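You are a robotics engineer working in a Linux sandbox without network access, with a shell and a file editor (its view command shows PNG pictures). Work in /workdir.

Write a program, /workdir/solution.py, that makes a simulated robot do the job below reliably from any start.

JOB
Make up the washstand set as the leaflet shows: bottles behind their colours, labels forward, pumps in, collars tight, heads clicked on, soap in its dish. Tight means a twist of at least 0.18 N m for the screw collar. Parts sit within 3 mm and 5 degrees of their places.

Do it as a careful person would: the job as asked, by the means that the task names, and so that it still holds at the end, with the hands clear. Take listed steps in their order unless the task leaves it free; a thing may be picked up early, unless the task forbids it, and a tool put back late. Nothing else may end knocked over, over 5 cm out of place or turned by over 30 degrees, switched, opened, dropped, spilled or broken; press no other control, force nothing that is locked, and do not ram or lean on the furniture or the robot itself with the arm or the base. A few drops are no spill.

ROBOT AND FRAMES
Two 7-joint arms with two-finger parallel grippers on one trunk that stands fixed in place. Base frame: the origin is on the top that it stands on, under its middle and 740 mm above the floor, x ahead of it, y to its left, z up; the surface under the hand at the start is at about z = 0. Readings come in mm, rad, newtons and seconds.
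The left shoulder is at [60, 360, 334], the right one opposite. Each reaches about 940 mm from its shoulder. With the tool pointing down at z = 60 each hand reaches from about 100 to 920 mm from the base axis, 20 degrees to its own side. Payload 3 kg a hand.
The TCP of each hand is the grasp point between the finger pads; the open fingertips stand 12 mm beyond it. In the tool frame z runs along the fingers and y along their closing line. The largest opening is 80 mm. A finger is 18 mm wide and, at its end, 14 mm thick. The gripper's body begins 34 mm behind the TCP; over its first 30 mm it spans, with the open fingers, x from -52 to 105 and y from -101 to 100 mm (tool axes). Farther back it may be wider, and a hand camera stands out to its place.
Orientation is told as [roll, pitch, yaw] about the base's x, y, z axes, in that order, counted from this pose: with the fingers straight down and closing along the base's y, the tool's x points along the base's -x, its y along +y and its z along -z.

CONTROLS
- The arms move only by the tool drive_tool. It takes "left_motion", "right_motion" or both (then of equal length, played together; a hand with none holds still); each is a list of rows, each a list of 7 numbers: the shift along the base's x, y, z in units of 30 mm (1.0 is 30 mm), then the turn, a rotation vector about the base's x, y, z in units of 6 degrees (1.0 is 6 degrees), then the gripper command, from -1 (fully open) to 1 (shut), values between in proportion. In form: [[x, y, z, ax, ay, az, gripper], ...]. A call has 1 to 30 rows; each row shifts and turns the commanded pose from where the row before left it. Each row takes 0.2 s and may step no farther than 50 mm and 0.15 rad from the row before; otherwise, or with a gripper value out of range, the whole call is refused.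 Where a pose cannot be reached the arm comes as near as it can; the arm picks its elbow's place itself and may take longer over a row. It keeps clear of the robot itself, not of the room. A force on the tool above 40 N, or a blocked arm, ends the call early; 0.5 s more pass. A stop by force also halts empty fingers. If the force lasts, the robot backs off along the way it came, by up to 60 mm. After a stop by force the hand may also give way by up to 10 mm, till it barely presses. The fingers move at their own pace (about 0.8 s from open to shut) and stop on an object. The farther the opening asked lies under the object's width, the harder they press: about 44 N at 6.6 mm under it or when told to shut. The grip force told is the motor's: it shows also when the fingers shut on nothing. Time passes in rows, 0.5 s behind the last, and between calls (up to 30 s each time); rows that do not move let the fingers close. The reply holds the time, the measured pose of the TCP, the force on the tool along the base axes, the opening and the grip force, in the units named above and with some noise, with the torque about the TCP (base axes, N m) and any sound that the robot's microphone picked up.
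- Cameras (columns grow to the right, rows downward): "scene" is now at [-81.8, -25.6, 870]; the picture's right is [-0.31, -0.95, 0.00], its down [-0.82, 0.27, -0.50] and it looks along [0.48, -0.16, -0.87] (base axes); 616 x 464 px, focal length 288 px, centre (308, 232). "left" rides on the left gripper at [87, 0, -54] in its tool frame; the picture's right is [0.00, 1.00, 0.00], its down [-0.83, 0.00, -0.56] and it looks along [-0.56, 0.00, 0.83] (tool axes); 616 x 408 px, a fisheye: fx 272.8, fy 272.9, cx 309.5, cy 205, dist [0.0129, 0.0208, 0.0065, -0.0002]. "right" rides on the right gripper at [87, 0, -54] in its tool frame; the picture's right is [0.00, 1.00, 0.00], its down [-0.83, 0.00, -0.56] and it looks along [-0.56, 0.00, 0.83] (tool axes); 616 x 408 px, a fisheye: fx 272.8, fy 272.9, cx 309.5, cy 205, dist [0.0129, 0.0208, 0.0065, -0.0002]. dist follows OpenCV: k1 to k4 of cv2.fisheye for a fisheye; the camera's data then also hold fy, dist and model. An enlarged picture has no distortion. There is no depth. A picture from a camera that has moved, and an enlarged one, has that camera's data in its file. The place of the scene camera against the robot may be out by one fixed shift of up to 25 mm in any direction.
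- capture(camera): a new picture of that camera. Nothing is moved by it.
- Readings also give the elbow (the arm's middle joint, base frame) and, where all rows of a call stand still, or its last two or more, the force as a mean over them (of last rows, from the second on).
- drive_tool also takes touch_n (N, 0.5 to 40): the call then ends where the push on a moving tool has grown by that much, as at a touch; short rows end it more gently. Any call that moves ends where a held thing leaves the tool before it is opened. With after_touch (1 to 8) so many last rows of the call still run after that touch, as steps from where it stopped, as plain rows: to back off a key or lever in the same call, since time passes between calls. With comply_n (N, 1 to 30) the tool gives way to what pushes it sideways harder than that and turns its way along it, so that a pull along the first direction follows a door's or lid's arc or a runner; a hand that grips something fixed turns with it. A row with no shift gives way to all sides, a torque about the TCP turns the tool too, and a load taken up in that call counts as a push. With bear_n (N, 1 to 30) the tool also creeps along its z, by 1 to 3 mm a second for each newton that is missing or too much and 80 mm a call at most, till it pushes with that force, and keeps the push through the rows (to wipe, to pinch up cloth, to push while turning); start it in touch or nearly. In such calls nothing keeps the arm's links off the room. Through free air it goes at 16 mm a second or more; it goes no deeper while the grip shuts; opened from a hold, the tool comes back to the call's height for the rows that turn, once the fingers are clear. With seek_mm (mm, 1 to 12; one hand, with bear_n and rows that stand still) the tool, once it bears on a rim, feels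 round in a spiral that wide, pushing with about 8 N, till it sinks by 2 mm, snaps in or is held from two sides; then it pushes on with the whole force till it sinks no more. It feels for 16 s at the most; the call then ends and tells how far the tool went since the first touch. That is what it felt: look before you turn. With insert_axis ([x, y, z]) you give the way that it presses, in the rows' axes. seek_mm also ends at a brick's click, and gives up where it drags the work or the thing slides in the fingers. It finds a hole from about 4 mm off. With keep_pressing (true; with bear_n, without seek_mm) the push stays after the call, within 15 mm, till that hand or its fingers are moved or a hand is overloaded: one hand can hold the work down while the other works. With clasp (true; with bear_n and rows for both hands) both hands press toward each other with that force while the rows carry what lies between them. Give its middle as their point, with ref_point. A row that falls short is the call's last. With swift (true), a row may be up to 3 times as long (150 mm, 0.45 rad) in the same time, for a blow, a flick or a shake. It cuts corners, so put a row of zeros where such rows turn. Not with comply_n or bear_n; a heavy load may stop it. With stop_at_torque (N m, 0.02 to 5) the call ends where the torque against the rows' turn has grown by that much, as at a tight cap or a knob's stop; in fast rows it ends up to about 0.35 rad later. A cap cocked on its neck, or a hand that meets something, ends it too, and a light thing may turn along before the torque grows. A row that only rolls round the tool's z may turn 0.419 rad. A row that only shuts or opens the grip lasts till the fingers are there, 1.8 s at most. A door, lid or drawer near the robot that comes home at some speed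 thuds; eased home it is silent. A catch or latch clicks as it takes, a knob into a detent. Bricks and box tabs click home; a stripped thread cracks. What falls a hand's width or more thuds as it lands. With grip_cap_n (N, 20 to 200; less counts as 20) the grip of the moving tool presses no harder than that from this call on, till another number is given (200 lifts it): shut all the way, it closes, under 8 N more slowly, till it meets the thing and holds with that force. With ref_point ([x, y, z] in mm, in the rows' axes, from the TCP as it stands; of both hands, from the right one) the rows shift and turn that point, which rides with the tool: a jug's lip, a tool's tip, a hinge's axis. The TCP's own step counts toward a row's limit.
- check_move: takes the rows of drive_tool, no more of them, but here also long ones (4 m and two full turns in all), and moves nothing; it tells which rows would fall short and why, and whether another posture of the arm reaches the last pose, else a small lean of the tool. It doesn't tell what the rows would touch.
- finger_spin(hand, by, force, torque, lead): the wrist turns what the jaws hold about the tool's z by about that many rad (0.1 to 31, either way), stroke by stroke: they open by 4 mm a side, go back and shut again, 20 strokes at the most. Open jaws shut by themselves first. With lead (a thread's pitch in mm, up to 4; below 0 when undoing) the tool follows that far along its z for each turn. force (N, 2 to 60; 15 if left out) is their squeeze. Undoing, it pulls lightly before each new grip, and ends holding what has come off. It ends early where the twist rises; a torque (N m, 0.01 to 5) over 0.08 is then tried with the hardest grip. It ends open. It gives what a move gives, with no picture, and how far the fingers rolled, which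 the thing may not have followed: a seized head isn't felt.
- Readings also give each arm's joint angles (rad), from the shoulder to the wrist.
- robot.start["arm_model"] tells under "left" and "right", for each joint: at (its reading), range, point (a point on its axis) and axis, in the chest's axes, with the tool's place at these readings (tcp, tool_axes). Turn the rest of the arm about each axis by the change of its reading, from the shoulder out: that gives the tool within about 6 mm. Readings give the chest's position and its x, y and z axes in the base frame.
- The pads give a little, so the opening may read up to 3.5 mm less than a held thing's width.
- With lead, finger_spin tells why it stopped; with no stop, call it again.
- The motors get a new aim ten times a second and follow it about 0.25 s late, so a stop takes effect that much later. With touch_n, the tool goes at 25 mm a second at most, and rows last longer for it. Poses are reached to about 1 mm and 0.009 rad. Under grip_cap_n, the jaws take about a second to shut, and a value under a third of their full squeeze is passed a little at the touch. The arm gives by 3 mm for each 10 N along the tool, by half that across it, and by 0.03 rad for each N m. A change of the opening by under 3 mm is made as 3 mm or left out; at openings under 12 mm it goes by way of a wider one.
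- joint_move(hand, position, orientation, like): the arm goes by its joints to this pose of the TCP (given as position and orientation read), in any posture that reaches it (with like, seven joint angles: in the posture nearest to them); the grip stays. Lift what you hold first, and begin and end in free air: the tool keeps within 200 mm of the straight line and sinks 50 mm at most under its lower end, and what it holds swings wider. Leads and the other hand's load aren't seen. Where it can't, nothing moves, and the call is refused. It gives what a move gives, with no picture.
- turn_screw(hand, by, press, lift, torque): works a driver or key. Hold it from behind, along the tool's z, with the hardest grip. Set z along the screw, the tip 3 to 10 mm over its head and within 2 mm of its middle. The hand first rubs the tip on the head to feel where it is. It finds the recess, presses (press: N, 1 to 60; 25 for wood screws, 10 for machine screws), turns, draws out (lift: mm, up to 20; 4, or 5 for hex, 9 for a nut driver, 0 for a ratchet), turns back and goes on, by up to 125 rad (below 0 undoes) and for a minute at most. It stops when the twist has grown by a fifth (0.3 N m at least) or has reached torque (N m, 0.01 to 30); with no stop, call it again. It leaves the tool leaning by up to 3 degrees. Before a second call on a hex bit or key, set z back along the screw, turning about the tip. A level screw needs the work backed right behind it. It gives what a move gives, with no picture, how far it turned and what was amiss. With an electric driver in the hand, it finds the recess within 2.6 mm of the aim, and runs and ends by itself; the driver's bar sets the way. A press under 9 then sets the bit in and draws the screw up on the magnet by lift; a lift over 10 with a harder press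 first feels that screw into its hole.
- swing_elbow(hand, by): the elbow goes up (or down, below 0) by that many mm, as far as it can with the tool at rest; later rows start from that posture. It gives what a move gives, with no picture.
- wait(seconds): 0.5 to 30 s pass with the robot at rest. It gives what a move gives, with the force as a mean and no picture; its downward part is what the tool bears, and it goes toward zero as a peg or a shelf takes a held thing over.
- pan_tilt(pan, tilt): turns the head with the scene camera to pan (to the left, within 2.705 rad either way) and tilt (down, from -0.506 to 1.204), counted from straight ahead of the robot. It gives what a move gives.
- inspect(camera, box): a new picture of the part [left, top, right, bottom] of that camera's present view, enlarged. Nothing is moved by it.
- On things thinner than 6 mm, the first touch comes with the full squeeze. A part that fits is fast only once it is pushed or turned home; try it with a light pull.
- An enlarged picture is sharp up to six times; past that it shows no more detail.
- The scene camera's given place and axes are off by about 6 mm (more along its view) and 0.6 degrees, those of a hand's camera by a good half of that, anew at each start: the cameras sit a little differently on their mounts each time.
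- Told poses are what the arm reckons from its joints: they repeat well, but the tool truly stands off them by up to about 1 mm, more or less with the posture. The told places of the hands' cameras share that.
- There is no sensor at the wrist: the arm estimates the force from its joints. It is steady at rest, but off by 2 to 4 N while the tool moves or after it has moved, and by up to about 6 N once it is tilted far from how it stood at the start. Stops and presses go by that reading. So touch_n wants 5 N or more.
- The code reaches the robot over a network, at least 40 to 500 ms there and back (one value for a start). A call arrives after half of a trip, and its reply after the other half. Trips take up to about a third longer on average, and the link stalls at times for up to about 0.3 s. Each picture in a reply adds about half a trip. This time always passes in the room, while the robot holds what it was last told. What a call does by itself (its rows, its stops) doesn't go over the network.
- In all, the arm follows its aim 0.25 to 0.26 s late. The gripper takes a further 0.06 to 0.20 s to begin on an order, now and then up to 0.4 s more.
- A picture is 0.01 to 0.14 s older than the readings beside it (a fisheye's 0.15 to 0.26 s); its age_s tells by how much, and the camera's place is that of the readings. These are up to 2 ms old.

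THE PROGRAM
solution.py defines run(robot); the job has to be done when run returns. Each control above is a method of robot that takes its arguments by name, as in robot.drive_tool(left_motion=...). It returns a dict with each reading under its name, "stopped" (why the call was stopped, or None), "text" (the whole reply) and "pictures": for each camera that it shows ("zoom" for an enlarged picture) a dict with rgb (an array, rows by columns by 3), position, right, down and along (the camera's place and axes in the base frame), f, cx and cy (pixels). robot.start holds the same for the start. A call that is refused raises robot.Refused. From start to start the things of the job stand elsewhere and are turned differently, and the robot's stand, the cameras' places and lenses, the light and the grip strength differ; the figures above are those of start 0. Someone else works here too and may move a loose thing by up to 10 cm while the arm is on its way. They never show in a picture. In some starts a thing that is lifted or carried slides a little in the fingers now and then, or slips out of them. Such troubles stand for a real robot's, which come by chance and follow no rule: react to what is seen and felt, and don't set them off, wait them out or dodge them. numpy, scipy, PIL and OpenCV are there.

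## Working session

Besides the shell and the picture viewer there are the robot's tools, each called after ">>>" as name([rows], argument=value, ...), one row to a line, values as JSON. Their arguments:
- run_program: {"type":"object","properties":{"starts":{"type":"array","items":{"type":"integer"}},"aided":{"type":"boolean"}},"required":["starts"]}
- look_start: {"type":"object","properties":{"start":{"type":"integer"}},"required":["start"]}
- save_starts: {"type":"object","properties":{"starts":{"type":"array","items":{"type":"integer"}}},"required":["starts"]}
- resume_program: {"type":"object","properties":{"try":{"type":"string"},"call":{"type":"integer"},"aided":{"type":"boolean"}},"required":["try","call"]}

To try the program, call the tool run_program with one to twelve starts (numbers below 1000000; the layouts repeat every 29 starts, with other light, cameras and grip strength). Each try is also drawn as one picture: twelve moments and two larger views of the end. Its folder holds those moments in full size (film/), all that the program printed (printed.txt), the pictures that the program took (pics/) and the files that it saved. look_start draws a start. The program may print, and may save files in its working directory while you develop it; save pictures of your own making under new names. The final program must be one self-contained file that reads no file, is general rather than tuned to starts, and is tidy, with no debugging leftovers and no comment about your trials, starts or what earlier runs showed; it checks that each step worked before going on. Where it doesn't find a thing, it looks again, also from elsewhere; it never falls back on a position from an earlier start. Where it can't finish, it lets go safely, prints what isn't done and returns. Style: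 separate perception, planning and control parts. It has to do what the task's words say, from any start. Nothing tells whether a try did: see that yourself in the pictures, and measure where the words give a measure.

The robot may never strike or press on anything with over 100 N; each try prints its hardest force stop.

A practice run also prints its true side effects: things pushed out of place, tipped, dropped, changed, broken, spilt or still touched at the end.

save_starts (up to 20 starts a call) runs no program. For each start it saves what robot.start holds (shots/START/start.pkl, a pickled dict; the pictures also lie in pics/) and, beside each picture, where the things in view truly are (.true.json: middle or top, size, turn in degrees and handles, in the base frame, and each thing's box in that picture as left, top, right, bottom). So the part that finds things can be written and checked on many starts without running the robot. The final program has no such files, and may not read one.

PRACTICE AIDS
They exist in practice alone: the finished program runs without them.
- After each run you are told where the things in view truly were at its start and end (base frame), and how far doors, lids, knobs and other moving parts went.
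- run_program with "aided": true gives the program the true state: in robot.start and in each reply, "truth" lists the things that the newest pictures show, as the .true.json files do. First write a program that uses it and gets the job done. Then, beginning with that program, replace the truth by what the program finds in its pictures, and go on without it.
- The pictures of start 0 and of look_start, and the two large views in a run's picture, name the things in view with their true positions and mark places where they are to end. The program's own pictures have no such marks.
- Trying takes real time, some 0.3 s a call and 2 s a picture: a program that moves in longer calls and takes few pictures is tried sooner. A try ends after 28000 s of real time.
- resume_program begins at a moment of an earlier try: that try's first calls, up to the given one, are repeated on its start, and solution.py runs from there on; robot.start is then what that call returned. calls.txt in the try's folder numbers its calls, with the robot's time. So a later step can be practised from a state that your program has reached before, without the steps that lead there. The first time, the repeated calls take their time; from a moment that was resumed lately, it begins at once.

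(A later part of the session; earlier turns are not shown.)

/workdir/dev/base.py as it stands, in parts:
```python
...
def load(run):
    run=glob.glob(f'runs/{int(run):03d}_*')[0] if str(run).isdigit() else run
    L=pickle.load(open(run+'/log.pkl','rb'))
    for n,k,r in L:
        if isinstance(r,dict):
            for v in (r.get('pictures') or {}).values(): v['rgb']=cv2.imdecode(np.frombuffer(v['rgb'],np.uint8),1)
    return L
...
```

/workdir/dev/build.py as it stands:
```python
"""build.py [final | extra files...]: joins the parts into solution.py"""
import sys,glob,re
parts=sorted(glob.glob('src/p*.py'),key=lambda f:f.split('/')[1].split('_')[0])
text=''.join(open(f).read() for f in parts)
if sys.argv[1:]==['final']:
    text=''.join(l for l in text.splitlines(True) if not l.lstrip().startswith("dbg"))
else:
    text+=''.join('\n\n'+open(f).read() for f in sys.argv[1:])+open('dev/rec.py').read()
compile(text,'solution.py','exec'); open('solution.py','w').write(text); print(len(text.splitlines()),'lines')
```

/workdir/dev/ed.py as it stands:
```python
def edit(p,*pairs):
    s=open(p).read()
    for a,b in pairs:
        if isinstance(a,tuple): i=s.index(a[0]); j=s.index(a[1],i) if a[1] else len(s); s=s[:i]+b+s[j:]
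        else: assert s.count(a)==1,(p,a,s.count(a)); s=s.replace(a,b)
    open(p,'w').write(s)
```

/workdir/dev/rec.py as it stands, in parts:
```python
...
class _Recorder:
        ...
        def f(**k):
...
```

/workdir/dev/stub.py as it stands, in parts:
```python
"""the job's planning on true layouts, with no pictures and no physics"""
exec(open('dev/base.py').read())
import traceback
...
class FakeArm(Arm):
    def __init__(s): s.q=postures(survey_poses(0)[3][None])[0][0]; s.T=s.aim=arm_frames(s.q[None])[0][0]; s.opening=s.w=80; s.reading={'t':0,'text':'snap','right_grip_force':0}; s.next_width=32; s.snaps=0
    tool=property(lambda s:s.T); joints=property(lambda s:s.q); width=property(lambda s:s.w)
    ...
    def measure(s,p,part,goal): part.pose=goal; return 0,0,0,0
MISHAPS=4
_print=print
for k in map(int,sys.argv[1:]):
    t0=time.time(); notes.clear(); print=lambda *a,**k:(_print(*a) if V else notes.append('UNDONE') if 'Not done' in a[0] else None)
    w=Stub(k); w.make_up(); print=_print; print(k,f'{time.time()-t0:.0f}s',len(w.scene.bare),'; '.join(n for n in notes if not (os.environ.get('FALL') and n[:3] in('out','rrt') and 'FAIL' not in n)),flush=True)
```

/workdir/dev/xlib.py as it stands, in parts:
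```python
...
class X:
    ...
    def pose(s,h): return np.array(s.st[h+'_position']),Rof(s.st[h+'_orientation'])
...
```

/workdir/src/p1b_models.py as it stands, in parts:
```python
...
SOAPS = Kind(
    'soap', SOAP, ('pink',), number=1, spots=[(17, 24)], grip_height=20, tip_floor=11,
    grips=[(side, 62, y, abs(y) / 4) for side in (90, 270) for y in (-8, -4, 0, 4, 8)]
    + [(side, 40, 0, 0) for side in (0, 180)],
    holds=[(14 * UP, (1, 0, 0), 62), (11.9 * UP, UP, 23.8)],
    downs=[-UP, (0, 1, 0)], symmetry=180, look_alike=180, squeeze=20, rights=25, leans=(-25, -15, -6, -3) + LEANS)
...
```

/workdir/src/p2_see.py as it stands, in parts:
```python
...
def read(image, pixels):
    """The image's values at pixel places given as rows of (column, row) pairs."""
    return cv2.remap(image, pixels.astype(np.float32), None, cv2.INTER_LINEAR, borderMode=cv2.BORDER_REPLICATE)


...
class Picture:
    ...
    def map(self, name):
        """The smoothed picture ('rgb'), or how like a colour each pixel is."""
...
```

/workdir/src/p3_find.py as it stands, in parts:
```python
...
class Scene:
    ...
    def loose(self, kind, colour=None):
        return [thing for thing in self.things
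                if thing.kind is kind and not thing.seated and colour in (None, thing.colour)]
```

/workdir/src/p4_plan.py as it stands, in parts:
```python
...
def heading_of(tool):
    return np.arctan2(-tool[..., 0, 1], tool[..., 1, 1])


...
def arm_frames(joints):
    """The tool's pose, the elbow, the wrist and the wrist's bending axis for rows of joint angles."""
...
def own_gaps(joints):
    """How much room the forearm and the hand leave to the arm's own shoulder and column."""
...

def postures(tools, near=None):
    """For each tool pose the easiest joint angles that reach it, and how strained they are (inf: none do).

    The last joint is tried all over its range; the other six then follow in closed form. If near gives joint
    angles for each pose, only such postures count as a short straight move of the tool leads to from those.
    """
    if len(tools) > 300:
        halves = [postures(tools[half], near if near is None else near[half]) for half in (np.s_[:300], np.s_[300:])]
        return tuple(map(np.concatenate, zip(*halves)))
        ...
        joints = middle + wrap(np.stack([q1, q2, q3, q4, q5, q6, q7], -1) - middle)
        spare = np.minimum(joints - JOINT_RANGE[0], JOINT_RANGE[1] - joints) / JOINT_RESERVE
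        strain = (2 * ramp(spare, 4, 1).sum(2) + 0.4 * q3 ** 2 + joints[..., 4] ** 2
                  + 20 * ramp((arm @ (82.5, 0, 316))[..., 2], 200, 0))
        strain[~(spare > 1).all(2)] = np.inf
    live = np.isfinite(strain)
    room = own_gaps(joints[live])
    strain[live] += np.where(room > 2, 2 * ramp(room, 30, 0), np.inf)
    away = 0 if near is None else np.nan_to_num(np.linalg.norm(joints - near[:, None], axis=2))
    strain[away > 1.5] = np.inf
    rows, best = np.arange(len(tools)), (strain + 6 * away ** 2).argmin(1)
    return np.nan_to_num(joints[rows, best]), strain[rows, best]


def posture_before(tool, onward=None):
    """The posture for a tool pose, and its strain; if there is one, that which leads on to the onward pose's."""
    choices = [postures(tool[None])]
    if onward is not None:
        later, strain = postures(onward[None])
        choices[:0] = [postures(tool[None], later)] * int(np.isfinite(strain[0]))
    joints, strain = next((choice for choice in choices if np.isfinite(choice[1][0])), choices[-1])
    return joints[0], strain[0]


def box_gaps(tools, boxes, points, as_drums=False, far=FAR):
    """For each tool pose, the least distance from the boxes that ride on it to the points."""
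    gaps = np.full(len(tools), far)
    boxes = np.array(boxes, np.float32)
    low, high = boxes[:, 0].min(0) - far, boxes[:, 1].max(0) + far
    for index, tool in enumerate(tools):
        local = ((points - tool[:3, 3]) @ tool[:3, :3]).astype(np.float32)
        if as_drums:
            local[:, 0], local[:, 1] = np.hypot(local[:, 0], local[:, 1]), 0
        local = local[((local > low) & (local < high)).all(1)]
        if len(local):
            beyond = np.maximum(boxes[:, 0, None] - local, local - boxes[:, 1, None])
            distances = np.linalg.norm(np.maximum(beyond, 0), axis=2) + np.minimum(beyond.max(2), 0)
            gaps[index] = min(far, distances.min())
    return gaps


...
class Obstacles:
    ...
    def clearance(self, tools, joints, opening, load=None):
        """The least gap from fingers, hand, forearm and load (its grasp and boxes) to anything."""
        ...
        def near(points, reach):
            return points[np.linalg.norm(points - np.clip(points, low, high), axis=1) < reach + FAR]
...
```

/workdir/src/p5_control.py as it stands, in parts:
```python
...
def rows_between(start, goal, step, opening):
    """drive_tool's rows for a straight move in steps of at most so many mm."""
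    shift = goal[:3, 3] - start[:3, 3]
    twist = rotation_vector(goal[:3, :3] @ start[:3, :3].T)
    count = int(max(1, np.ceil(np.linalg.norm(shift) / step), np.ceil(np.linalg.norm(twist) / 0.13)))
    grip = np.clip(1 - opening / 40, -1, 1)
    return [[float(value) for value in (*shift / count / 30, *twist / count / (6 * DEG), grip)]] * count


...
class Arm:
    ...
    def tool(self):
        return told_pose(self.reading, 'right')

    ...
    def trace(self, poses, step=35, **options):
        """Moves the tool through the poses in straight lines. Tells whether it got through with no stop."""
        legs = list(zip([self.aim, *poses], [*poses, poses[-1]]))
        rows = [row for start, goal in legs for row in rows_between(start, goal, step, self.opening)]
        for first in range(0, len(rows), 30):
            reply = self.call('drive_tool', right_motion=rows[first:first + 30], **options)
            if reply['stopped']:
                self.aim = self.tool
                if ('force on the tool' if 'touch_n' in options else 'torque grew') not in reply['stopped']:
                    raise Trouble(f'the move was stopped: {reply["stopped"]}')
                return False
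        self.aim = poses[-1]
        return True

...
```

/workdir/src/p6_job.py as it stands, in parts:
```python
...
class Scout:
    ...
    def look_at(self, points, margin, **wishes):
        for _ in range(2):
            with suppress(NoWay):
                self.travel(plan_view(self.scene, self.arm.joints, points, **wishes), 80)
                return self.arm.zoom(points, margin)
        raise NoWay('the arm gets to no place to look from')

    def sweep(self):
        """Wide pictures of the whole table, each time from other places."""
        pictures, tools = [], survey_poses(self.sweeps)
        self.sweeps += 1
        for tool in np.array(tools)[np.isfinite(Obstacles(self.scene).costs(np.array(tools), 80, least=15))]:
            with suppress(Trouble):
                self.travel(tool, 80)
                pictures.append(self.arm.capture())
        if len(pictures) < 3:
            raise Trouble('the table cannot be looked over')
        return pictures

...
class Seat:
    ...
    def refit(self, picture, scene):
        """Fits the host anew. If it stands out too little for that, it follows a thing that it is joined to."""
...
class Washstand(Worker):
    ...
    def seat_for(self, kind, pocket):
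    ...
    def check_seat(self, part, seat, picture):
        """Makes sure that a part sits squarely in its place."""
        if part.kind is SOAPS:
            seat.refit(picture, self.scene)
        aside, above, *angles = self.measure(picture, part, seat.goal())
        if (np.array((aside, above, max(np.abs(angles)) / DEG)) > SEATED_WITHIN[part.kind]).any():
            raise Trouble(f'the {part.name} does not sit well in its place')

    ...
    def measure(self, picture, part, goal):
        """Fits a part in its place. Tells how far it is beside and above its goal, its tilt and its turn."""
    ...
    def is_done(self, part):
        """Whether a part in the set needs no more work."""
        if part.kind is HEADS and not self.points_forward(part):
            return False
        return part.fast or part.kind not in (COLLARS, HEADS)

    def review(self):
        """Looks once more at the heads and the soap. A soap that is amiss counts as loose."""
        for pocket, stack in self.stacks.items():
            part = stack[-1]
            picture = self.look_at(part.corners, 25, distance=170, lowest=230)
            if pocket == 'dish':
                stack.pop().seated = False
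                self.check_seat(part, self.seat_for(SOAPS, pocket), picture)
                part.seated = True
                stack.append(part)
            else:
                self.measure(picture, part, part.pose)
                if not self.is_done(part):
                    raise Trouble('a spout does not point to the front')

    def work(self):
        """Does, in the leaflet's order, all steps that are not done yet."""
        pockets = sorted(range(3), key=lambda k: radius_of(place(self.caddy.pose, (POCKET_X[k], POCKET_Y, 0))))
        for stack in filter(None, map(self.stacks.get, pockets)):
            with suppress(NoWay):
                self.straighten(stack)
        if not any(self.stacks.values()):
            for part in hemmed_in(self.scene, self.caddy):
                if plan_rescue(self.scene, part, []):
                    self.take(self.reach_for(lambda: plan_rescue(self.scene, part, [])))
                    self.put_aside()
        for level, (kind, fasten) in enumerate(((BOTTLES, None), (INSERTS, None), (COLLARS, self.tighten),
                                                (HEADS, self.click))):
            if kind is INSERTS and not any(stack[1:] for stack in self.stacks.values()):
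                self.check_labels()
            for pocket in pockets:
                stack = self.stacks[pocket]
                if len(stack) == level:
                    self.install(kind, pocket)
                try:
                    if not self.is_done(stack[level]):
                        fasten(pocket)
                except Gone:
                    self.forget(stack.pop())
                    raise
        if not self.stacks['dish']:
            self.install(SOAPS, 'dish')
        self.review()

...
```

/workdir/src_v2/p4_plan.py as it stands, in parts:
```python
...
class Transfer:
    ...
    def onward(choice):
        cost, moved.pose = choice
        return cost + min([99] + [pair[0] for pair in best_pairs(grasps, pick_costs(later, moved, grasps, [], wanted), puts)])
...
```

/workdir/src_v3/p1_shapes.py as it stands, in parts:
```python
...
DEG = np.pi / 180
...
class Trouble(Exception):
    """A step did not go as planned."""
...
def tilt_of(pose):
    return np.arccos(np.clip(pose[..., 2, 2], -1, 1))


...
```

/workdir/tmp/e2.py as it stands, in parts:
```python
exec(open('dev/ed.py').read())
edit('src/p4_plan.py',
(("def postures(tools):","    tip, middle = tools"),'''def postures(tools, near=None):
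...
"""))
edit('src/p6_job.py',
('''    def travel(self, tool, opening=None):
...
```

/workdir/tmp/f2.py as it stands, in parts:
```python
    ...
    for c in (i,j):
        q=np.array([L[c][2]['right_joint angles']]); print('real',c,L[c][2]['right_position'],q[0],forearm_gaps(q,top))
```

```bash
cd /workdir; cat > tmp/f3.py <<'EOF'
exec(open('dev/base.py').read())
S=[]
for d in sorted(glob.glob('runs/03*')):
    L=pickle.load(open(d+'/log.pkl','rb')); q0=None
    for i,(n,k,r) in enumerate(L):
        if not isinstance(r,dict) or 'right_joint angles' not in r: continue
        q=np.array(r['right_joint angles'])
        if n=='drive_tool' and 'touch_n' in k and len(k['right_motion'])>8: S.append((q0,q))
        q0=q
pickle.dump(S,open('tmp/desc.pkl','wb'))
Q0,Q=map(np.array,zip(*S)); T=arm_frames(Q)[0]; hub=lambda p:arm_frames(p)[2]+100*arm_frames(p)[3]
src=open('src/p4_plan.py').read(); i=src.index('def postures'); j=src.index('def posture_before'); src=src[i:j]
for w,c in (('1',6),('(0.3,1,0.3,1,1,1,1)',6),('(0.3,1,0.3,1,1,1,1)',20),('(0.1,1,0.1,1,1,1,1)',6),('(0,0,0,0,1,1,1)',6),('(0,0,0,0,1,1,1)',20),('(0,0,0,0,1,1,1)',60)):
    exec(src.replace('joints - near[:, None]',f'(joints - near[:, None])*{w}').replace('6 * away',f'{c} * away'))
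    b,s=postures(T,Q0); e=np.linalg.norm(hub(b)-hub(Q),axis=1)[np.isfinite(s)]; print(w,c,np.isinf(s).sum(),len(s),np.percentile(e,[50,90,99,100]))
print(np.isinf(postures(T)[1]).sum())
EOF
python3 tmp/f3.py; sed -i 's/s.opening=s.w=80;/s.opening=s.w=80; s.gripped=0;/' dev/stub.py
```

```text
1 6 10 896 [  2.21   6.92  30.49 134.47]
(0.3,1,0.3,1,1,1,1) 6 1 896 [  2.41  11.17  52.84 134.47]
(0.3,1,0.3,1,1,1,1) 20 1 896 [  2.4    9.72  59.18 134.47]
(0.1,1,0.1,1,1,1,1) 6 1 896 [  2.42  12.18  55.46 134.47]
(0,0,0,0,1,1,1) 6 0 896 [  2.41  12.47  56.55 134.47]
(0,0,0,0,1,1,1) 20 0 896 [  2.39  11.11  65.03 122.25]
(0,0,0,0,1,1,1) 60 0 896 [  2.39  11.17  74.52 122.25]
0
```

```bash
cd /workdir; cat > tmp/e3.py <<'EOF'
exec(open('dev/ed.py').read())
edit('src/p4_plan.py',
(("    away = 0 if near is None","    return np.nan_to_num(joints[rows, best])"),'''    change = np.zeros_like(joints) if near is None else np.nan_to_num(joints - near[:, None])
    strain[np.linalg.norm(change[..., 4:], axis=2) > 1.2] = np.inf
    rows, best = np.arange(len(tools)), (strain + 6 * (change ** 2).sum(2)).argmin(1)
'''),
(("def posture_before(","def box_gaps("),'''def posture_before(tool, onward=None):
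    """The posture for a tool pose, and its strain; if it can be had, one that leads on to that for the onward pose."""
    joints, strain = postures(tool[None])
    if onward is not None:
        later, later_strain = postures(onward[None])
        leading, leading_strain = postures(tool[None], later)
        if np.isfinite(later_strain + leading_strain):
            joints, strain = leading, leading_strain
    return joints[0], strain[0]


'''))
EOF
python3 tmp/e3.py; time dev/par.sh dev/stub.py | cut -c1-300
```

```text
Still running in the background as job /tmp/bash_jobs.1000/ec6894204006 (pid 11457).
```

```bash
cd /workdir; cat > tmp/e4.py <<'EOF'
exec(open('dev/ed.py').read())
edit('src/p6_job.py',
("""        if part.kind is SOAPS:
            seat.refit(picture, self.scene)
""","""        with suppress(Trouble):
            if part.kind is SOAPS:
                seat.refit(picture, self.scene)
"""),
(("    def review(self):","    def work(self):"),'''    def review(self):
        """Looks once more at the heads, a second time if in doubt, and at the soap. If that is amiss, it is loose."""
        def look(part, heading=None):
            return self.look_at(part.corners, 25, distance=170, lowest=230, heading=heading)
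        for head in (self.stacks[pocket][-1] for pocket in range(3)):
            self.measure(look(head), head, head.pose)
            if not self.is_done(head):
                self.measure(look(head, heading_of(self.arm.tool) + np.pi / 2), head, head.pose)
            if not self.is_done(head):
                raise Trouble('a spout does not point to the front')
        picture = look(self.stacks['dish'][0])
        soap = self.stacks['dish'].pop()
        soap.seated = False
        self.check_seat(soap, self.seat_for(SOAPS, 'dish'), picture)
        soap.seated = True
        self.stacks['dish'].append(soap)

'''))
EOF
sleep 200; cat /tmp/bash_jobs.1000/ec6894204006/stdout; cat tmp/o1 tmp/o2 | cut -c1-300
```

```text
0 35s 210 soap c20 l10 ; out6/1s; out14/1s; out12/2s; out7/1s
1 29s 200 out7/0s; out5/1s
2 35s 207 out8/1s; out12/1s; out12/1s; out7/1s; rrt 0s
3 35s 66 yellow bottle c17 l10 ; green bottle c18 l10 ; out17/1s; out9/1s; out16/1s; out17/1s; out17/1s; out6/1s; out7/1s; out13/1s; out13/1s; out5/1s
4 35s 168 green bottle c21 l20 D; out8/0s; out13/1s; out12/1s; out4/1s; aside green bottle 0; out12/0s; out13/1s; out13/1s; out4/1s
5 35s 177 green bottle c22 l34 D; aside green bottle 0; out5/1s; out9/1s; out9/1s; out6/0s
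6 62s 158 out8/1s; out7/1s; rrt 0s; out7/0s; out9/1s; rrt FAIL 7s; out7/1s; out9/1s; rrt 1s; out4/1s; out9/1s; out17/1s; out13/1s; out11/1s; out8/1s; out8/1s; out11/1s; out3/1s; out8/1s; out8/1s; out8/0s; out10/1s; out5/1s
7 74s 122 out6/1s; out5/0s; rrt FAIL 8s; out6/1s; out5/1s; rrt FAIL 8s; out6/1s; out5/1s; rrt FAIL 8s; out6/1s; out5/1s; rrt FAIL 9s; out6/1s; out10/1s; out10/1s; out12/1s; out8/1s; out8/1s
8 32s 170 out10/1s; out7/1s; rrt 0s; out7/1s; out16/1s; soap c16 l3 
9 32s 73 soap c14 l3 ; out3/1s; out18/1s; out16/2s; out6/1s
10 43s 161 out6/1s; out17/1s; out16/1s; out6/1s; out6/1s; out12/1s; out12/1s; out3/1s; out3/1s; out12/1s; out13/2s; out7/1s
11 196s 281 out5/1s; out8/1s; rrt FAIL 7s; out5/1s; out8/1s; rrt FAIL 8s; out5/1s; out8/0s; rrt FAIL 8s; out5/1s; out8/1s; rrt FAIL 9s; out5/1s; out13/1s; rrt FAIL 8s; out5/1s; out13/1s; rrt FAIL 8s; out5/1s; out13/1s; rrt FAIL 9s; out5/1s; out13/1s; rrt FAIL 9s; label green bottle False 2; out5/1s;
12 42s 277 collar c42 l26 DC; out5/1s; out10/1s; out10/1s; out8/1s; rrt 0s; aside collar 0; soap c25 l3 D; out3/1s; out20/1s; out16/1s; out7/1s; aside soap 0
13 34s 62 collar c19 l20 ; out14/1s; out16/1s; out16/1s; out6/1s; soap c17 l3 ; out6/1s; out10/1s; out14/1s; out7/1s
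14 37s 177 out6/1s; out13/1s; out12/1s; out6/1s; out9/1s; out10/1s; out10/1s; out8/1s
15 35s 101 out4/1s; out13/1s; out12/1s; out8/1s; collar c15 l48 ; out6/1s; out13/0s; out14/0s; out7/1s; soap c18 l15 ; out7/1s; out14/1s; rrt 0s; out12/1s; out10/1s; out11/1s; out6/1s
16 29s 238 out4/1s; out8/1s; out8/1s; out4/1s
17 31s 198 out6/1s; out9/1s; out9/1s; out3/1s; out9/1s; out8/1s; out8/1s; out8/1s
18 141s 198 out8/1s; out9/0s; out9/0s; out8/1s; out4/1s; out13/0s; rrt FAIL 7s; out4/1s; out13/0s; rrt FAIL 8s; out8/1s; out13/0s; rrt FAIL 8s; out8/1s; out13/0s; rrt FAIL 7s; out4/1s; out16/0s; rrt FAIL 7s; out4/1s; out16/0s; rrt FAIL 8s; out8/1s; out16/0s; rrt FAIL 7s; out8/1s; out16/1s; rrt FAIL 
19 27s 124 out10/1s; out8/1s; rrt 0s; out8/1s; out8/1s
0 35s 210 soap c20 l10 ; out6/1s; out14/1s; out12/2s; out7/1s
1 29s 200 out7/0s; out5/1s
2 35s 207 out8/1s; out12/1s; out12/1s; out7/1s; rrt 0s
3 35s 66 yellow bottle c17 l10 ; green bottle c18 l10 ; out17/1s; out9/1s; out16/1s; out17/1s; out17/1s; out6/1s; out7/1s; out13/1s; out13/1s; out5/1s
4 35s 168 green bottle c21 l20 D; out8/0s; out13/1s; out12/1s; out4/1s; aside green bottle 0; out12/0s; out13/1s; out13/1s; out4/1s
5 35s 177 green bottle c22 l34 D; aside green bottle 0; out5/1s; out9/1s; out9/1s; out6/0s
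6 62s 158 out8/1s; out7/1s; rrt 0s; out7/0s; out9/1s; rrt FAIL 7s; out7/1s; out9/1s; rrt 1s; out4/1s; out9/1s; out17/1s; out13/1s; out11/1s; out8/1s; out8/1s; out11/1s; out3/1s; out8/1s; out8/1s; out8/0s; out10/1s; out5/1s
7 74s 122 out6/1s; out5/0s; rrt FAIL 8s; out6/1s; out5/1s; rrt FAIL 8s; out6/1s; out5/1s; rrt FAIL 8s; out6/1s; out5/1s; rrt FAIL 9s; out6/1s; out10/1s; out10/1s; out12/1s; out8/1s; out8/1s
8 32s 170 out10/1s; out7/1s; rrt 0s; out7/1s; out16/1s; soap c16 l3 
9 32s 73 soap c14 l3 ; out3/1s; out18/1s; out16/2s; out6/1s
10 43s 161 out6/1s; out17/1s; out16/1s; out6/1s; out6/1s; out12/1s; out12/1s; out3/1s; out3/1s; out12/1s; out13/2s; out7/1s
11 196s 281 out5/1s; out8/1s; rrt FAIL 7s; out5/1s; out8/1s; rrt FAIL 8s; out5/1s; out8/0s; rrt FAIL 8s; out5/1s; out8/1s; rrt FAIL 9s; out5/1s; out13/1s; rrt FAIL 8s; out5/1s; out13/1s; rrt FAIL 8s; out5/1s; out13/1s; rrt FAIL 9s; out5/1s; out13/1s; rrt FAIL 9s; label green bottle False 2; out5/1s;
12 42s 277 collar c42 l26 DC; out5/1s; out10/1s; out10/1s; out8/1s; rrt 0s; aside collar 0; soap c25 l3 D; out3/1s; out20/1s; out16/1s; out7/1s; aside soap 0
13 34s 62 collar c19 l20 ; out14/1s; out16/1s; out16/1s; out6/1s; soap c17 l3 ; out6/1s; out10/1s; out14/1s; out7/1s
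14 37s 177 out6/1s; out13/1s; out12/1s; out6/1s; out9/1s; out10/1s; out10/1s; out8/1s
15 35s 101 out4/1s; out13/1s; out12/1s; out8/1s; collar c15 l48 ; out6/1s; out13/0s; out14/0s; out7/1s; soap c18 l15 ; out7/1s; out14/1s; rrt 0s; out12/1s; out10/1s; out11/1s; out6/1s
16 29s 238 out4/1s; out8/1s; out8/1s; out4/1s
17 31s 198 out6/1s; out9/1s; out9/1s; out3/1s; out9/1s; out8/1s; out8/1s; out8/1s
18 141s 198 out8/1s; out9/0s; out9/0s; out8/1s; out4/1s; out13/0s; rrt FAIL 7s; out4/1s; out13/0s; rrt FAIL 8s; out8/1s; out13/0s; rrt FAIL 8s; out8/1s; out13/0s; rrt FAIL 7s; out4/1s; out16/0s; rrt FAIL 7s; out4/1s; out16/0s; rrt FAIL 8s; out8/1s; out16/0s; rrt FAIL 7s; out8/1s; out16/1s; rrt FAIL 
19 27s 124 out10/1s; out8/1s; rrt 0s; out8/1s; out8/1s
```

```bash
cd /workdir; grep -c "review" src/p6_job.py; grep -n "a second time if in doubt" src/p6_job.py; cat tmp/o1 tmp/o2 | grep "^11 \|^18 \|^7 " | sed 's/out[0-9]*\/[0-9]*s; //g; s/rrt FAIL [0-9]*s; /F /g' | cut -c1-600; sed -n '/^def way_out/,/^def view_poses/p' src/p4_plan.py | head -48
```

```text
2
7 74s 122 F F F F out8/1s
11 196s 281 F F F F F F F F label green bottle False 2; F F F F F F F F green bottle c24 l10 D; aside green bottle 0; soap c14 l6 ; out10/1s
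18 141s 198 F F F F F F F F label green bottle False 2; F F F F out3/1s
def way_out(is_free, room, start):
    """Postures that lead out of a cramped one, by small random steps toward more room, height and ease."""
    def ease(joints):
        tools = arm_frames(joints)[0]
        return (np.minimum(room(tools, joints), 35) + 0.5 * np.minimum(own_gaps(joints), 35)
                + 0.25 * np.minimum(tools[:, 2, 3], 280) + 0.15 * np.minimum(radius_of(tools[:, :3, 3]), 360)
                - 40 * tools[:, 2, 2] - abs(joints[:, [2, 4]]) @ (5, 10))
    random, way, trend = np.random.default_rng(0), [start], np.zeros(7)
    for _ in range(30):
        steps = random.normal(0, 1, (40, 7)) * random.uniform(0.01, 0.1, (40, 1)) * (1, 1, 1, 1, 2, 2, 2)
        steps += random.uniform(0, 1.5, (40, 1)) * trend
        tries = np.clip(way[-1] + np.vstack([np.zeros(7), steps]), JOINT_RANGE[0] + 0.015, JOINT_RANGE[1] - 0.015)
        eases = ease(tries)
        best = next((index for index in np.argsort(-eases)[:6]
                     if eases[index] > eases[0] + 0.5 and is_free([way[-1], tries[index]])), None)
        trend = trend / 2 if best is None else tries[best] - way[-1]
        if best is not None:
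            way.append(tries[best])
    return way


def shortened(route, is_free):
    """The route without the postures that it can do without."""
    short = [0]
    while short[-1] < len(route) - 1:
        here = short[-1]
        fars = np.unique(np.geomspace(1, len(route) - 1 - here, 9).round().astype(int))[:0:-1] + here
        short.append(next((far for far in fars if is_free([route[here], route[far]])), here + 1))
    return [route[index] for index in short]


def plan_route(obstacles, start, goal, opening, load=None):
    """Postures that lead from the start posture to the goal posture, clear of the things and of the arm itself.

    If it can, the route passes over the height of a bottle, since a bottle may not be where it was seen.
    """
    def room(tools, joints):
        return obstacles.clearance(tools, joints, opening, load)
    start = np.clip(start, JOINT_RANGE[0] + 0.015, JOINT_RANGE[1] - 0.015)
    ends = np.array([start, goal])
    end_tools = arm_frames(ends)[0]
    end_gaps, own_room = room(end_tools, ends), min(0, own_gaps(ends).min() - 1)
    steepest = min(np.cos(50 * DEG), -end_tools[:, 2, 2].max() - 0.1)
    lowest = table_gaps(end_tools @ inverse(load[0]), load[1]) if load else end_tools[:, 2, 3] - 12
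    hang = (end_tools[:, 2, 3] - lowest).max()

    def is_free(route):
        samples = np.vstack([np.linspace(a, b, 2 + int((abs(b - a) / (*6 * [0.05], 0.15)).max()))
```

```bash
cd /workdir; python3 tmp/e4.py; cat > tmp/s18.py <<'EOF'
src=open('dev/stub.py').read()
src=src.replace("MISHAPS=4","""MISHAPS=4
_pr=plan_route
def plan_route(ob,a,b,op,load=None):
    try: return _pr(ob,a,b,op,load)
    except NoWay:
        T=arm_frames(np.array([a,b]))[0]
        _print('NOWAY',[f.name for f in traceback.extract_stack()[-6:-2]],T[:,:3,3].round(),(180-tilt_of(T)/DEG).round(),a,b,ob.clearance(T,np.array([a,b]),op,load),own_gaps(np.array([a,b])),flush=True); raise
""")
exec(src)
EOF
OMP_NUM_THREADS=1 timeout 100 python3 tmp/s18.py 18 2>&1 | tr -d '\n' | sed 's/NOWAY/\nNOWAY/g; s/  */ /g' | cut -c1-330 | head -7 & OMP_NUM_THREADS=1 timeout 100 python3 tmp/s18.py 11 2>&1 | tr -d '\n' | sed 's/NOWAY/\nNOWAY/g; s/  */ /g' | cut -c1-330 | head -7; wait
```

```text
NOWAY ['look_at_sides', 'look_at_sides', 'look_at', 'travel'] [[ 117. -60. 197.] [ -74. -169. 316.]] [25. 12.] [ 1.39 -0.32 -0.15 2.77 0.27 1.04 -2.6 ] [ 2.2 -1.08 0.13 2.94 -0.09 1.31 1.76] [43.53 42.6 ] [133.85 27.14]
NOWAY ['look_at_sides', 'look_at_sides', 'look_at', 'travel'] [[ 121. -58. 189.] [ -74. -169. 316.]] [35. 12.] [ 1.32 -0.18 -0.15 2.67 0.36 1.18 0.43] [ 2.2 -1.08 0.13 2.94 -0.09 1.31 1.76] [60. 42.6] [147.72 27.14]
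NOWAY ['look_at_sides', 'look_at_sides', 'look_at', 'travel'] [[ 117. -60. 197.] [-123. -197. 282.]] [25. 25.] [ 1.39 -0.32 -0.15 2.77 0.27 1.04 -2.6 ] [ 2. -1.03 0.7 2.91 0.17 1.27 1.78] [43.53 60. ] [133.85 12.39]
NOWAY ['look_at_sides', 'look_at_sides', 'look_at', 'travel'] [[ 121. -58. 189.] [-123. -197. 282.]] [35. 25.] [ 1.32 -0.18 -0.15 2.67 0.36 1.18 0.43] [ 2. -1.03 0.7 2.91 0.17 1.27 1.78] [60. 60.] [147.72 12.39]

NOWAY ['look_at_sides', 'look_at_sides', 'look_at', 'travel'] [[ 165. -128. 197.] [ -96. -165. 282.]] [25. 25.] [ 1.16 -0.46 -0.16 2.88 0.15 1.11 -2.73] [ 1.57 -1.04 0.86 2.81 0.33 1.4 1.93] [60. 51.46] [102.19 23.29]
NOWAY ['look_at_sides', 'look_at_sides', 'look_at', 'travel'] [[ 100. -126. 209.] [ -96. -165. 282.]] [10. 25.] [ 2.06 -0.95 -0.78 3.01 -0.65 1.21 -2.79] [ 1.57 -1.04 0.86 2.81 0.33 1.4 1.93] [54.31 51.46] [29.71 23.29]
NOWAY ['look_at_sides', 'look_at_sides', 'look_at', 'travel'] [[ 165. -128. 197.] [ 12. -125. 259.]] [25. 12.] [ 1.16 -0.46 -0.16 2.88 0.15 1.11 -2.73] [ 2.52 -1.05 -0.66 2.93 -0.65 1.42 -3.36] [60. 22.59] [102.19 40.29]
NOWAY ['look_at_sides', 'look_at_sides', 'look_at', 'travel'] [[ 100. -126. 209.] [ 12. -125. 259.]] [10. 12.] [ 2.06 -0.95 -0.78 3.01 -0.65 1.21 -2.79] [ 2.52 -1.05 -0.66 2.93 -0.65 1.42 -3.36] [54.31 22.59] [29.71 40.29]
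```

```bash
cd /workdir; cat > dev/z7.py <<'EOF'
# test: the grip never pushes a head home, so every head is pressed from above
LOUD=False
_push_home=push_home
def push_home(arm,quick_steps=()):
    if quick_steps: _push_home(arm,quick_steps)
EOF
python3 dev/build.py dev/truth.py dev/z7.py; python3 -c "import ast;ast.parse(open('solution.py').read())"
```

```text
2640 lines
```

>>> run_program(starts=[64,44,36,61], aided=true)

```text
start 64: the program ran to its end; ended at 1273 s after 690 calls; force stops 0; side effects: none; picture: runs/033_start64/film.png
truly, at the start (base frame, mm): cement caddy middle [366.0, -91.0, 18.0], turned -33.0 degrees; yellow pump bottle middle [243.0, 93.0, 57.0], turned 62.0 degrees; pump insert middle [570.0, -198.0, 89.0], turned -16.0 degrees; green pump bottle middle [75.0, 140.0, 57.0], turned -41.0 degrees; pump insert middle [627.0, -215.0, 89.0], turned -16.0 degrees; purple pump bottle middle [79.0, -70.0, 57.0], turned -57.0 degrees; pump insert middle [685.0, -231.0, 89.0], turned -16.0 degrees; pink soap cake middle [250.0, -175.0, 12.0], turned 130.0 degrees; screw collar middle [323.0, -281.0, 9.0], turned -73.0 degrees; pump head middle [497.0, -319.0, 20.0], turned 122.0 degrees; screw collar middle [385.0, -317.0, 9.0], turned -17.0 degrees; pump head middle [529.0, -372.0, 20.0], turned 122.0 degrees; screw collar middle [412.0, -504.0, 9.0], turned -46.0 degrees; pump head middle [562.0, -424.0, 20.0], turned 122.0 degrees; washstand set leaflet middle [485.0, 135.0, 133.0], turned -48.0 degrees; pump stand middle [627.0, -215.0, 62.0], turned -16.0 degrees
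truly, at the end (base frame, mm): cement caddy middle [366.0, -91.0, 18.0], turned -33.0 degrees; yellow pump bottle middle [318.0, -18.0, 69.0], turned -33.0 degrees; pump insert middle [453.0, -106.0, 89.0], turned 31.0 degrees; green pump bottle middle [386.0, -62.0, 69.0], turned -33.0 degrees; pump insert middle [317.0, -18.0, 89.0], turned 115.0 degrees; purple pump bottle middle [452.0, -105.0, 69.0], turned -34.0 degrees; pump insert middle [386.0, -62.0, 89.0], turned 63.0 degrees; pink soap cake middle [342.0, -130.0, 24.0], turned -33.0 degrees; screw collar middle [452.0, -105.0, 121.0], turned 136.0 degrees; pump head middle [380.0, -72.0, 159.0], turned -32.0 degrees; screw collar middle [318.0, -18.0, 121.0], turned 119.0 degrees; pump head middle [447.0, -115.0, 159.0], turned -32.0 degrees; screw collar middle [386.0, -62.0, 121.0], turned -179.0 degrees; pump head middle [311.0, -28.0, 158.0], turned -33.0 degrees; washstand set leaflet middle [485.0, 135.0, 133.0], turned -48.0 degrees; pump stand middle [627.0, -215.0, 62.0], turned -16.0 degrees
Mishap: the soap does not sit well in its place.
The washstand set is made up.
calls 690 pictures 115 cpu 235

start 44: the program ran to its end; ended at 1439 s after 817 calls; force stops 0; side effects: none; picture: runs/033_start44/film.png
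truly, at the start (base frame, mm): cement caddy middle [308.0, -279.0, 18.0], turned -4.0 degrees; yellow pump bottle middle [357.0, -59.0, 57.0], turned -71.0 degrees; pump insert middle [377.0, -481.0, 89.0], turned -84.0 degrees; green pump bottle middle [127.0, -25.0, 57.0], turned 57.0 degrees; pump insert middle [384.0, -541.0, 89.0], turned -84.0 degrees; purple pump bottle middle [251.0, -80.0, 57.0], turned -63.0 degrees; pump insert middle [390.0, -600.0, 89.0], turned -84.0 degrees; pink soap cake middle [100.0, -132.0, 12.0], turned -158.0 degrees; screw collar middle [151.0, -476.0, 9.0], turned -62.0 degrees; pump head middle [264.0, -519.0, 20.0], turned 87.0 degrees; screw collar middle [111.0, -546.0, 9.0], turned -61.0 degrees; pump head middle [261.0, -581.0, 20.0], turned 87.0 degrees; screw collar middle [178.0, -620.0, 9.0], turned -104.0 degrees; pump head middle [258.0, -643.0, 20.0], turned 87.0 degrees; washstand set leaflet middle [588.0, -304.0, 133.0], turned -95.0 degrees; pump stand middle [384.0, -541.0, 62.0], turned -84.0 degrees
truly, at the end (base frame, mm): cement caddy middle [308.0, -278.0, 18.0], turned -4.0 degrees; yellow pump bottle middle [231.0, -237.0, 69.0], turned -2.0 degrees; pump insert middle [390.0, -249.0, 89.0], turned -177.0 degrees; green pump bottle middle [312.0, -244.0, 69.0], turned -4.0 degrees; pump insert middle [312.0, -244.0, 89.0], turned -33.0 degrees; purple pump bottle middle [391.0, -249.0, 69.0], turned -4.0 degrees; pump insert middle [231.0, -238.0, 89.0], turned -6.0 degrees; pink soap cake middle [304.0, -322.0, 24.0], turned 176.0 degrees; screw collar middle [391.0, -249.0, 121.0], turned -168.0 degrees; pump head middle [390.0, -261.0, 159.0], turned -4.0 degrees; screw collar middle [312.0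, -244.0, 121.0], turned 111.0 degrees; pump head middle [311.0, -256.0, 159.0], turned -4.0 degrees; screw collar middle [231.0, -237.0, 121.0], turned 96.0 degrees; pump head middle [230.0, -249.0, 159.0], turned -3.0 degrees; washstand set leaflet middle [588.0, -304.0, 133.0], turned -95.0 degrees; pump stand middle [384.0, -541.0, 62.0], turned -84.0 degrees
Mishap: the spout does not point to the front.
The washstand set is made up.
calls 817 pictures 124 cpu 73

start 36: the program ran to its end; ended at 1139 s after 642 calls; force stops 0; side effects: none; picture: runs/033_start36/film.png
truly, at the start (base frame, mm): cement caddy middle [341.0, -159.0, 18.0], turned -139.0 degrees; yellow pump bottle middle [273.0, 32.0, 57.0], turned -23.0 degrees; pump insert middle [572.0, -248.0, 89.0], turned -52.0 degrees; green pump bottle middle [68.0, -128.0, 57.0], turned -15.0 degrees; pump insert middle [609.0, -295.0, 89.0], turned -52.0 degrees; purple pump bottle middle [217.0, -80.0, 57.0], turned -44.0 degrees; pump insert middle [646.0, -342.0, 89.0], turned -52.0 degrees; pink soap cake middle [419.0, -320.0, 12.0], turned 55.0 degrees; screw collar middle [379.0, -412.0, 9.0], turned -44.0 degrees; pump head middle [534.0, -399.0, 20.0], turned 135.0 degrees; screw collar middle [479.0, -355.0, 9.0], turned -6.0 degrees; pump head middle [577.0, -443.0, 20.0], turned 135.0 degrees; screw collar middle [415.0, -525.0, 9.0], turned -53.0 degrees; pump head middle [621.0, -487.0, 20.0], turned 135.0 degrees; washstand set leaflet middle [588.0, 50.0, 133.0], turned -41.0 degrees; pump stand middle [609.0, -295.0, 62.0], turned -52.0 degrees
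truly, at the end (base frame, mm): cement caddy middle [341.0, -159.0, 18.0], turned -139.0 degrees; yellow pump bottle middle [425.0, -132.0, 69.0], turned -140.0 degrees; pump insert middle [364.0, -185.0, 89.0], turned -67.0 degrees; green pump bottle middle [363.0, -185.0, 69.0], turned -139.0 degrees; pump insert middle [425.0, -132.0, 89.0], turned 56.0 degrees; purple pump bottle middle [305.0, -238.0, 69.0], turned -139.0 degrees; pump insert middle [305.0, -238.0, 89.0], turned -32.0 degrees; pink soap cake middle [310.0, -125.0, 24.0], turned -138.0 degrees; screw collar middle [305.0, -238.0, 121.0], turned 167.0 degrees; pump head middle [356.0, -177.0, 159.0], turned -139.0 degrees; screw collar middle [425.0, -132.0, 121.0], turned -149.0 degrees; pump head middle [417.0, -124.0, 159.0], turned -138.0 degrees; screw collar middle [363.0, -185.0, 121.0], turned 52.0 degrees; pump head middle [297.0, -229.0, 159.0], turned -139.0 degrees; washstand set leaflet middle [588.0, 50.0, 133.0], turned -41.0 degrees; pump stand middle [609.0, -295.0, 62.0], turned -52.0 degrees
The washstand set is made up.
calls 642 pictures 97 cpu 102

start 61: the program ran to its end; ended at 1249 s after 733 calls; force stops 0; side effects: none; picture: runs/033_start61/film.png
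truly, at the start (base frame, mm): cement caddy middle [284.0, -171.0, 18.0], turned 164.0 degrees; yellow pump bottle middle [204.0, 154.0, 57.0], turned -43.0 degrees; pump insert middle [527.0, -245.0, 89.0], turned -32.0 degrees; green pump bottle middle [103.0, 84.0, 57.0], turned -64.0 degrees; pump insert middle [579.0, -276.0, 89.0], turned -32.0 degrees; purple pump bottle middle [302.0, 74.0, 57.0], turned 15.0 degrees; pump insert middle [630.0, -308.0, 89.0], turned -32.0 degrees; pink soap cake middle [396.0, -26.0, 12.0], turned 147.0 degrees; screw collar middle [375.0, -393.0, 9.0], turned -28.0 degrees; pump head middle [441.0, -300.0, 20.0], turned 134.0 degrees; screw collar middle [340.0, -472.0, 9.0], turned -48.0 degrees; pump head middle [484.0, -344.0, 20.0], turned 134.0 degrees; screw collar middle [435.0, -438.0, 9.0], turned -102.0 degrees; pump head middle [531.0, -396.0, 20.0], turned -35.0 degrees; washstand set leaflet middle [527.0, 77.0, 133.0], turned -48.0 degrees; peg board middle [476.0, -353.0, 8.0], turned -46.0 degrees
truly, at the end (base frame, mm): cement caddy middle [284.0, -171.0, 18.0], turned 164.0 degrees; yellow pump bottle middle [353.0, -226.0, 69.0], turned 163.0 degrees; pump insert middle [352.0, -226.0, 89.0], turned -30.0 degrees; green pump bottle middle [275.0, -205.0, 69.0], turned 164.0 degrees; pump insert middle [275.0, -206.0, 89.0], turned 1.0 degrees; purple pump bottle middle [198.0, -183.0, 69.0], turned 163.0 degrees; pump insert middle [198.0, -183.0, 89.0], turned 38.0 degrees; pink soap cake middle [296.0, -128.0, 24.0], turned -15.0 degrees; screw collar middle [275.0, -205.0, 121.0], turned -147.0 degrees; pump head middle [355.0, -215.0, 159.0], turned 165.0 degrees; screw collar middle [353.0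, -226.0, 121.0], turned 165.0 degrees; pump head middle [278.0, -194.0, 159.0], turned 165.0 degrees; screw collar middle [198.0, -183.0, 121.0], turned 157.0 degrees; pump head middle [201.0, -172.0, 158.0], turned 164.0 degrees; washstand set leaflet middle [527.0, 77.0, 133.0], turned -48.0 degrees; peg board middle [475.0, -352.0, 8.0], turned -46.0 degrees
Mishap: the caddy is not where it seemed to be.
The washstand set is made up.
calls 733 pictures 112 cpu 63
```

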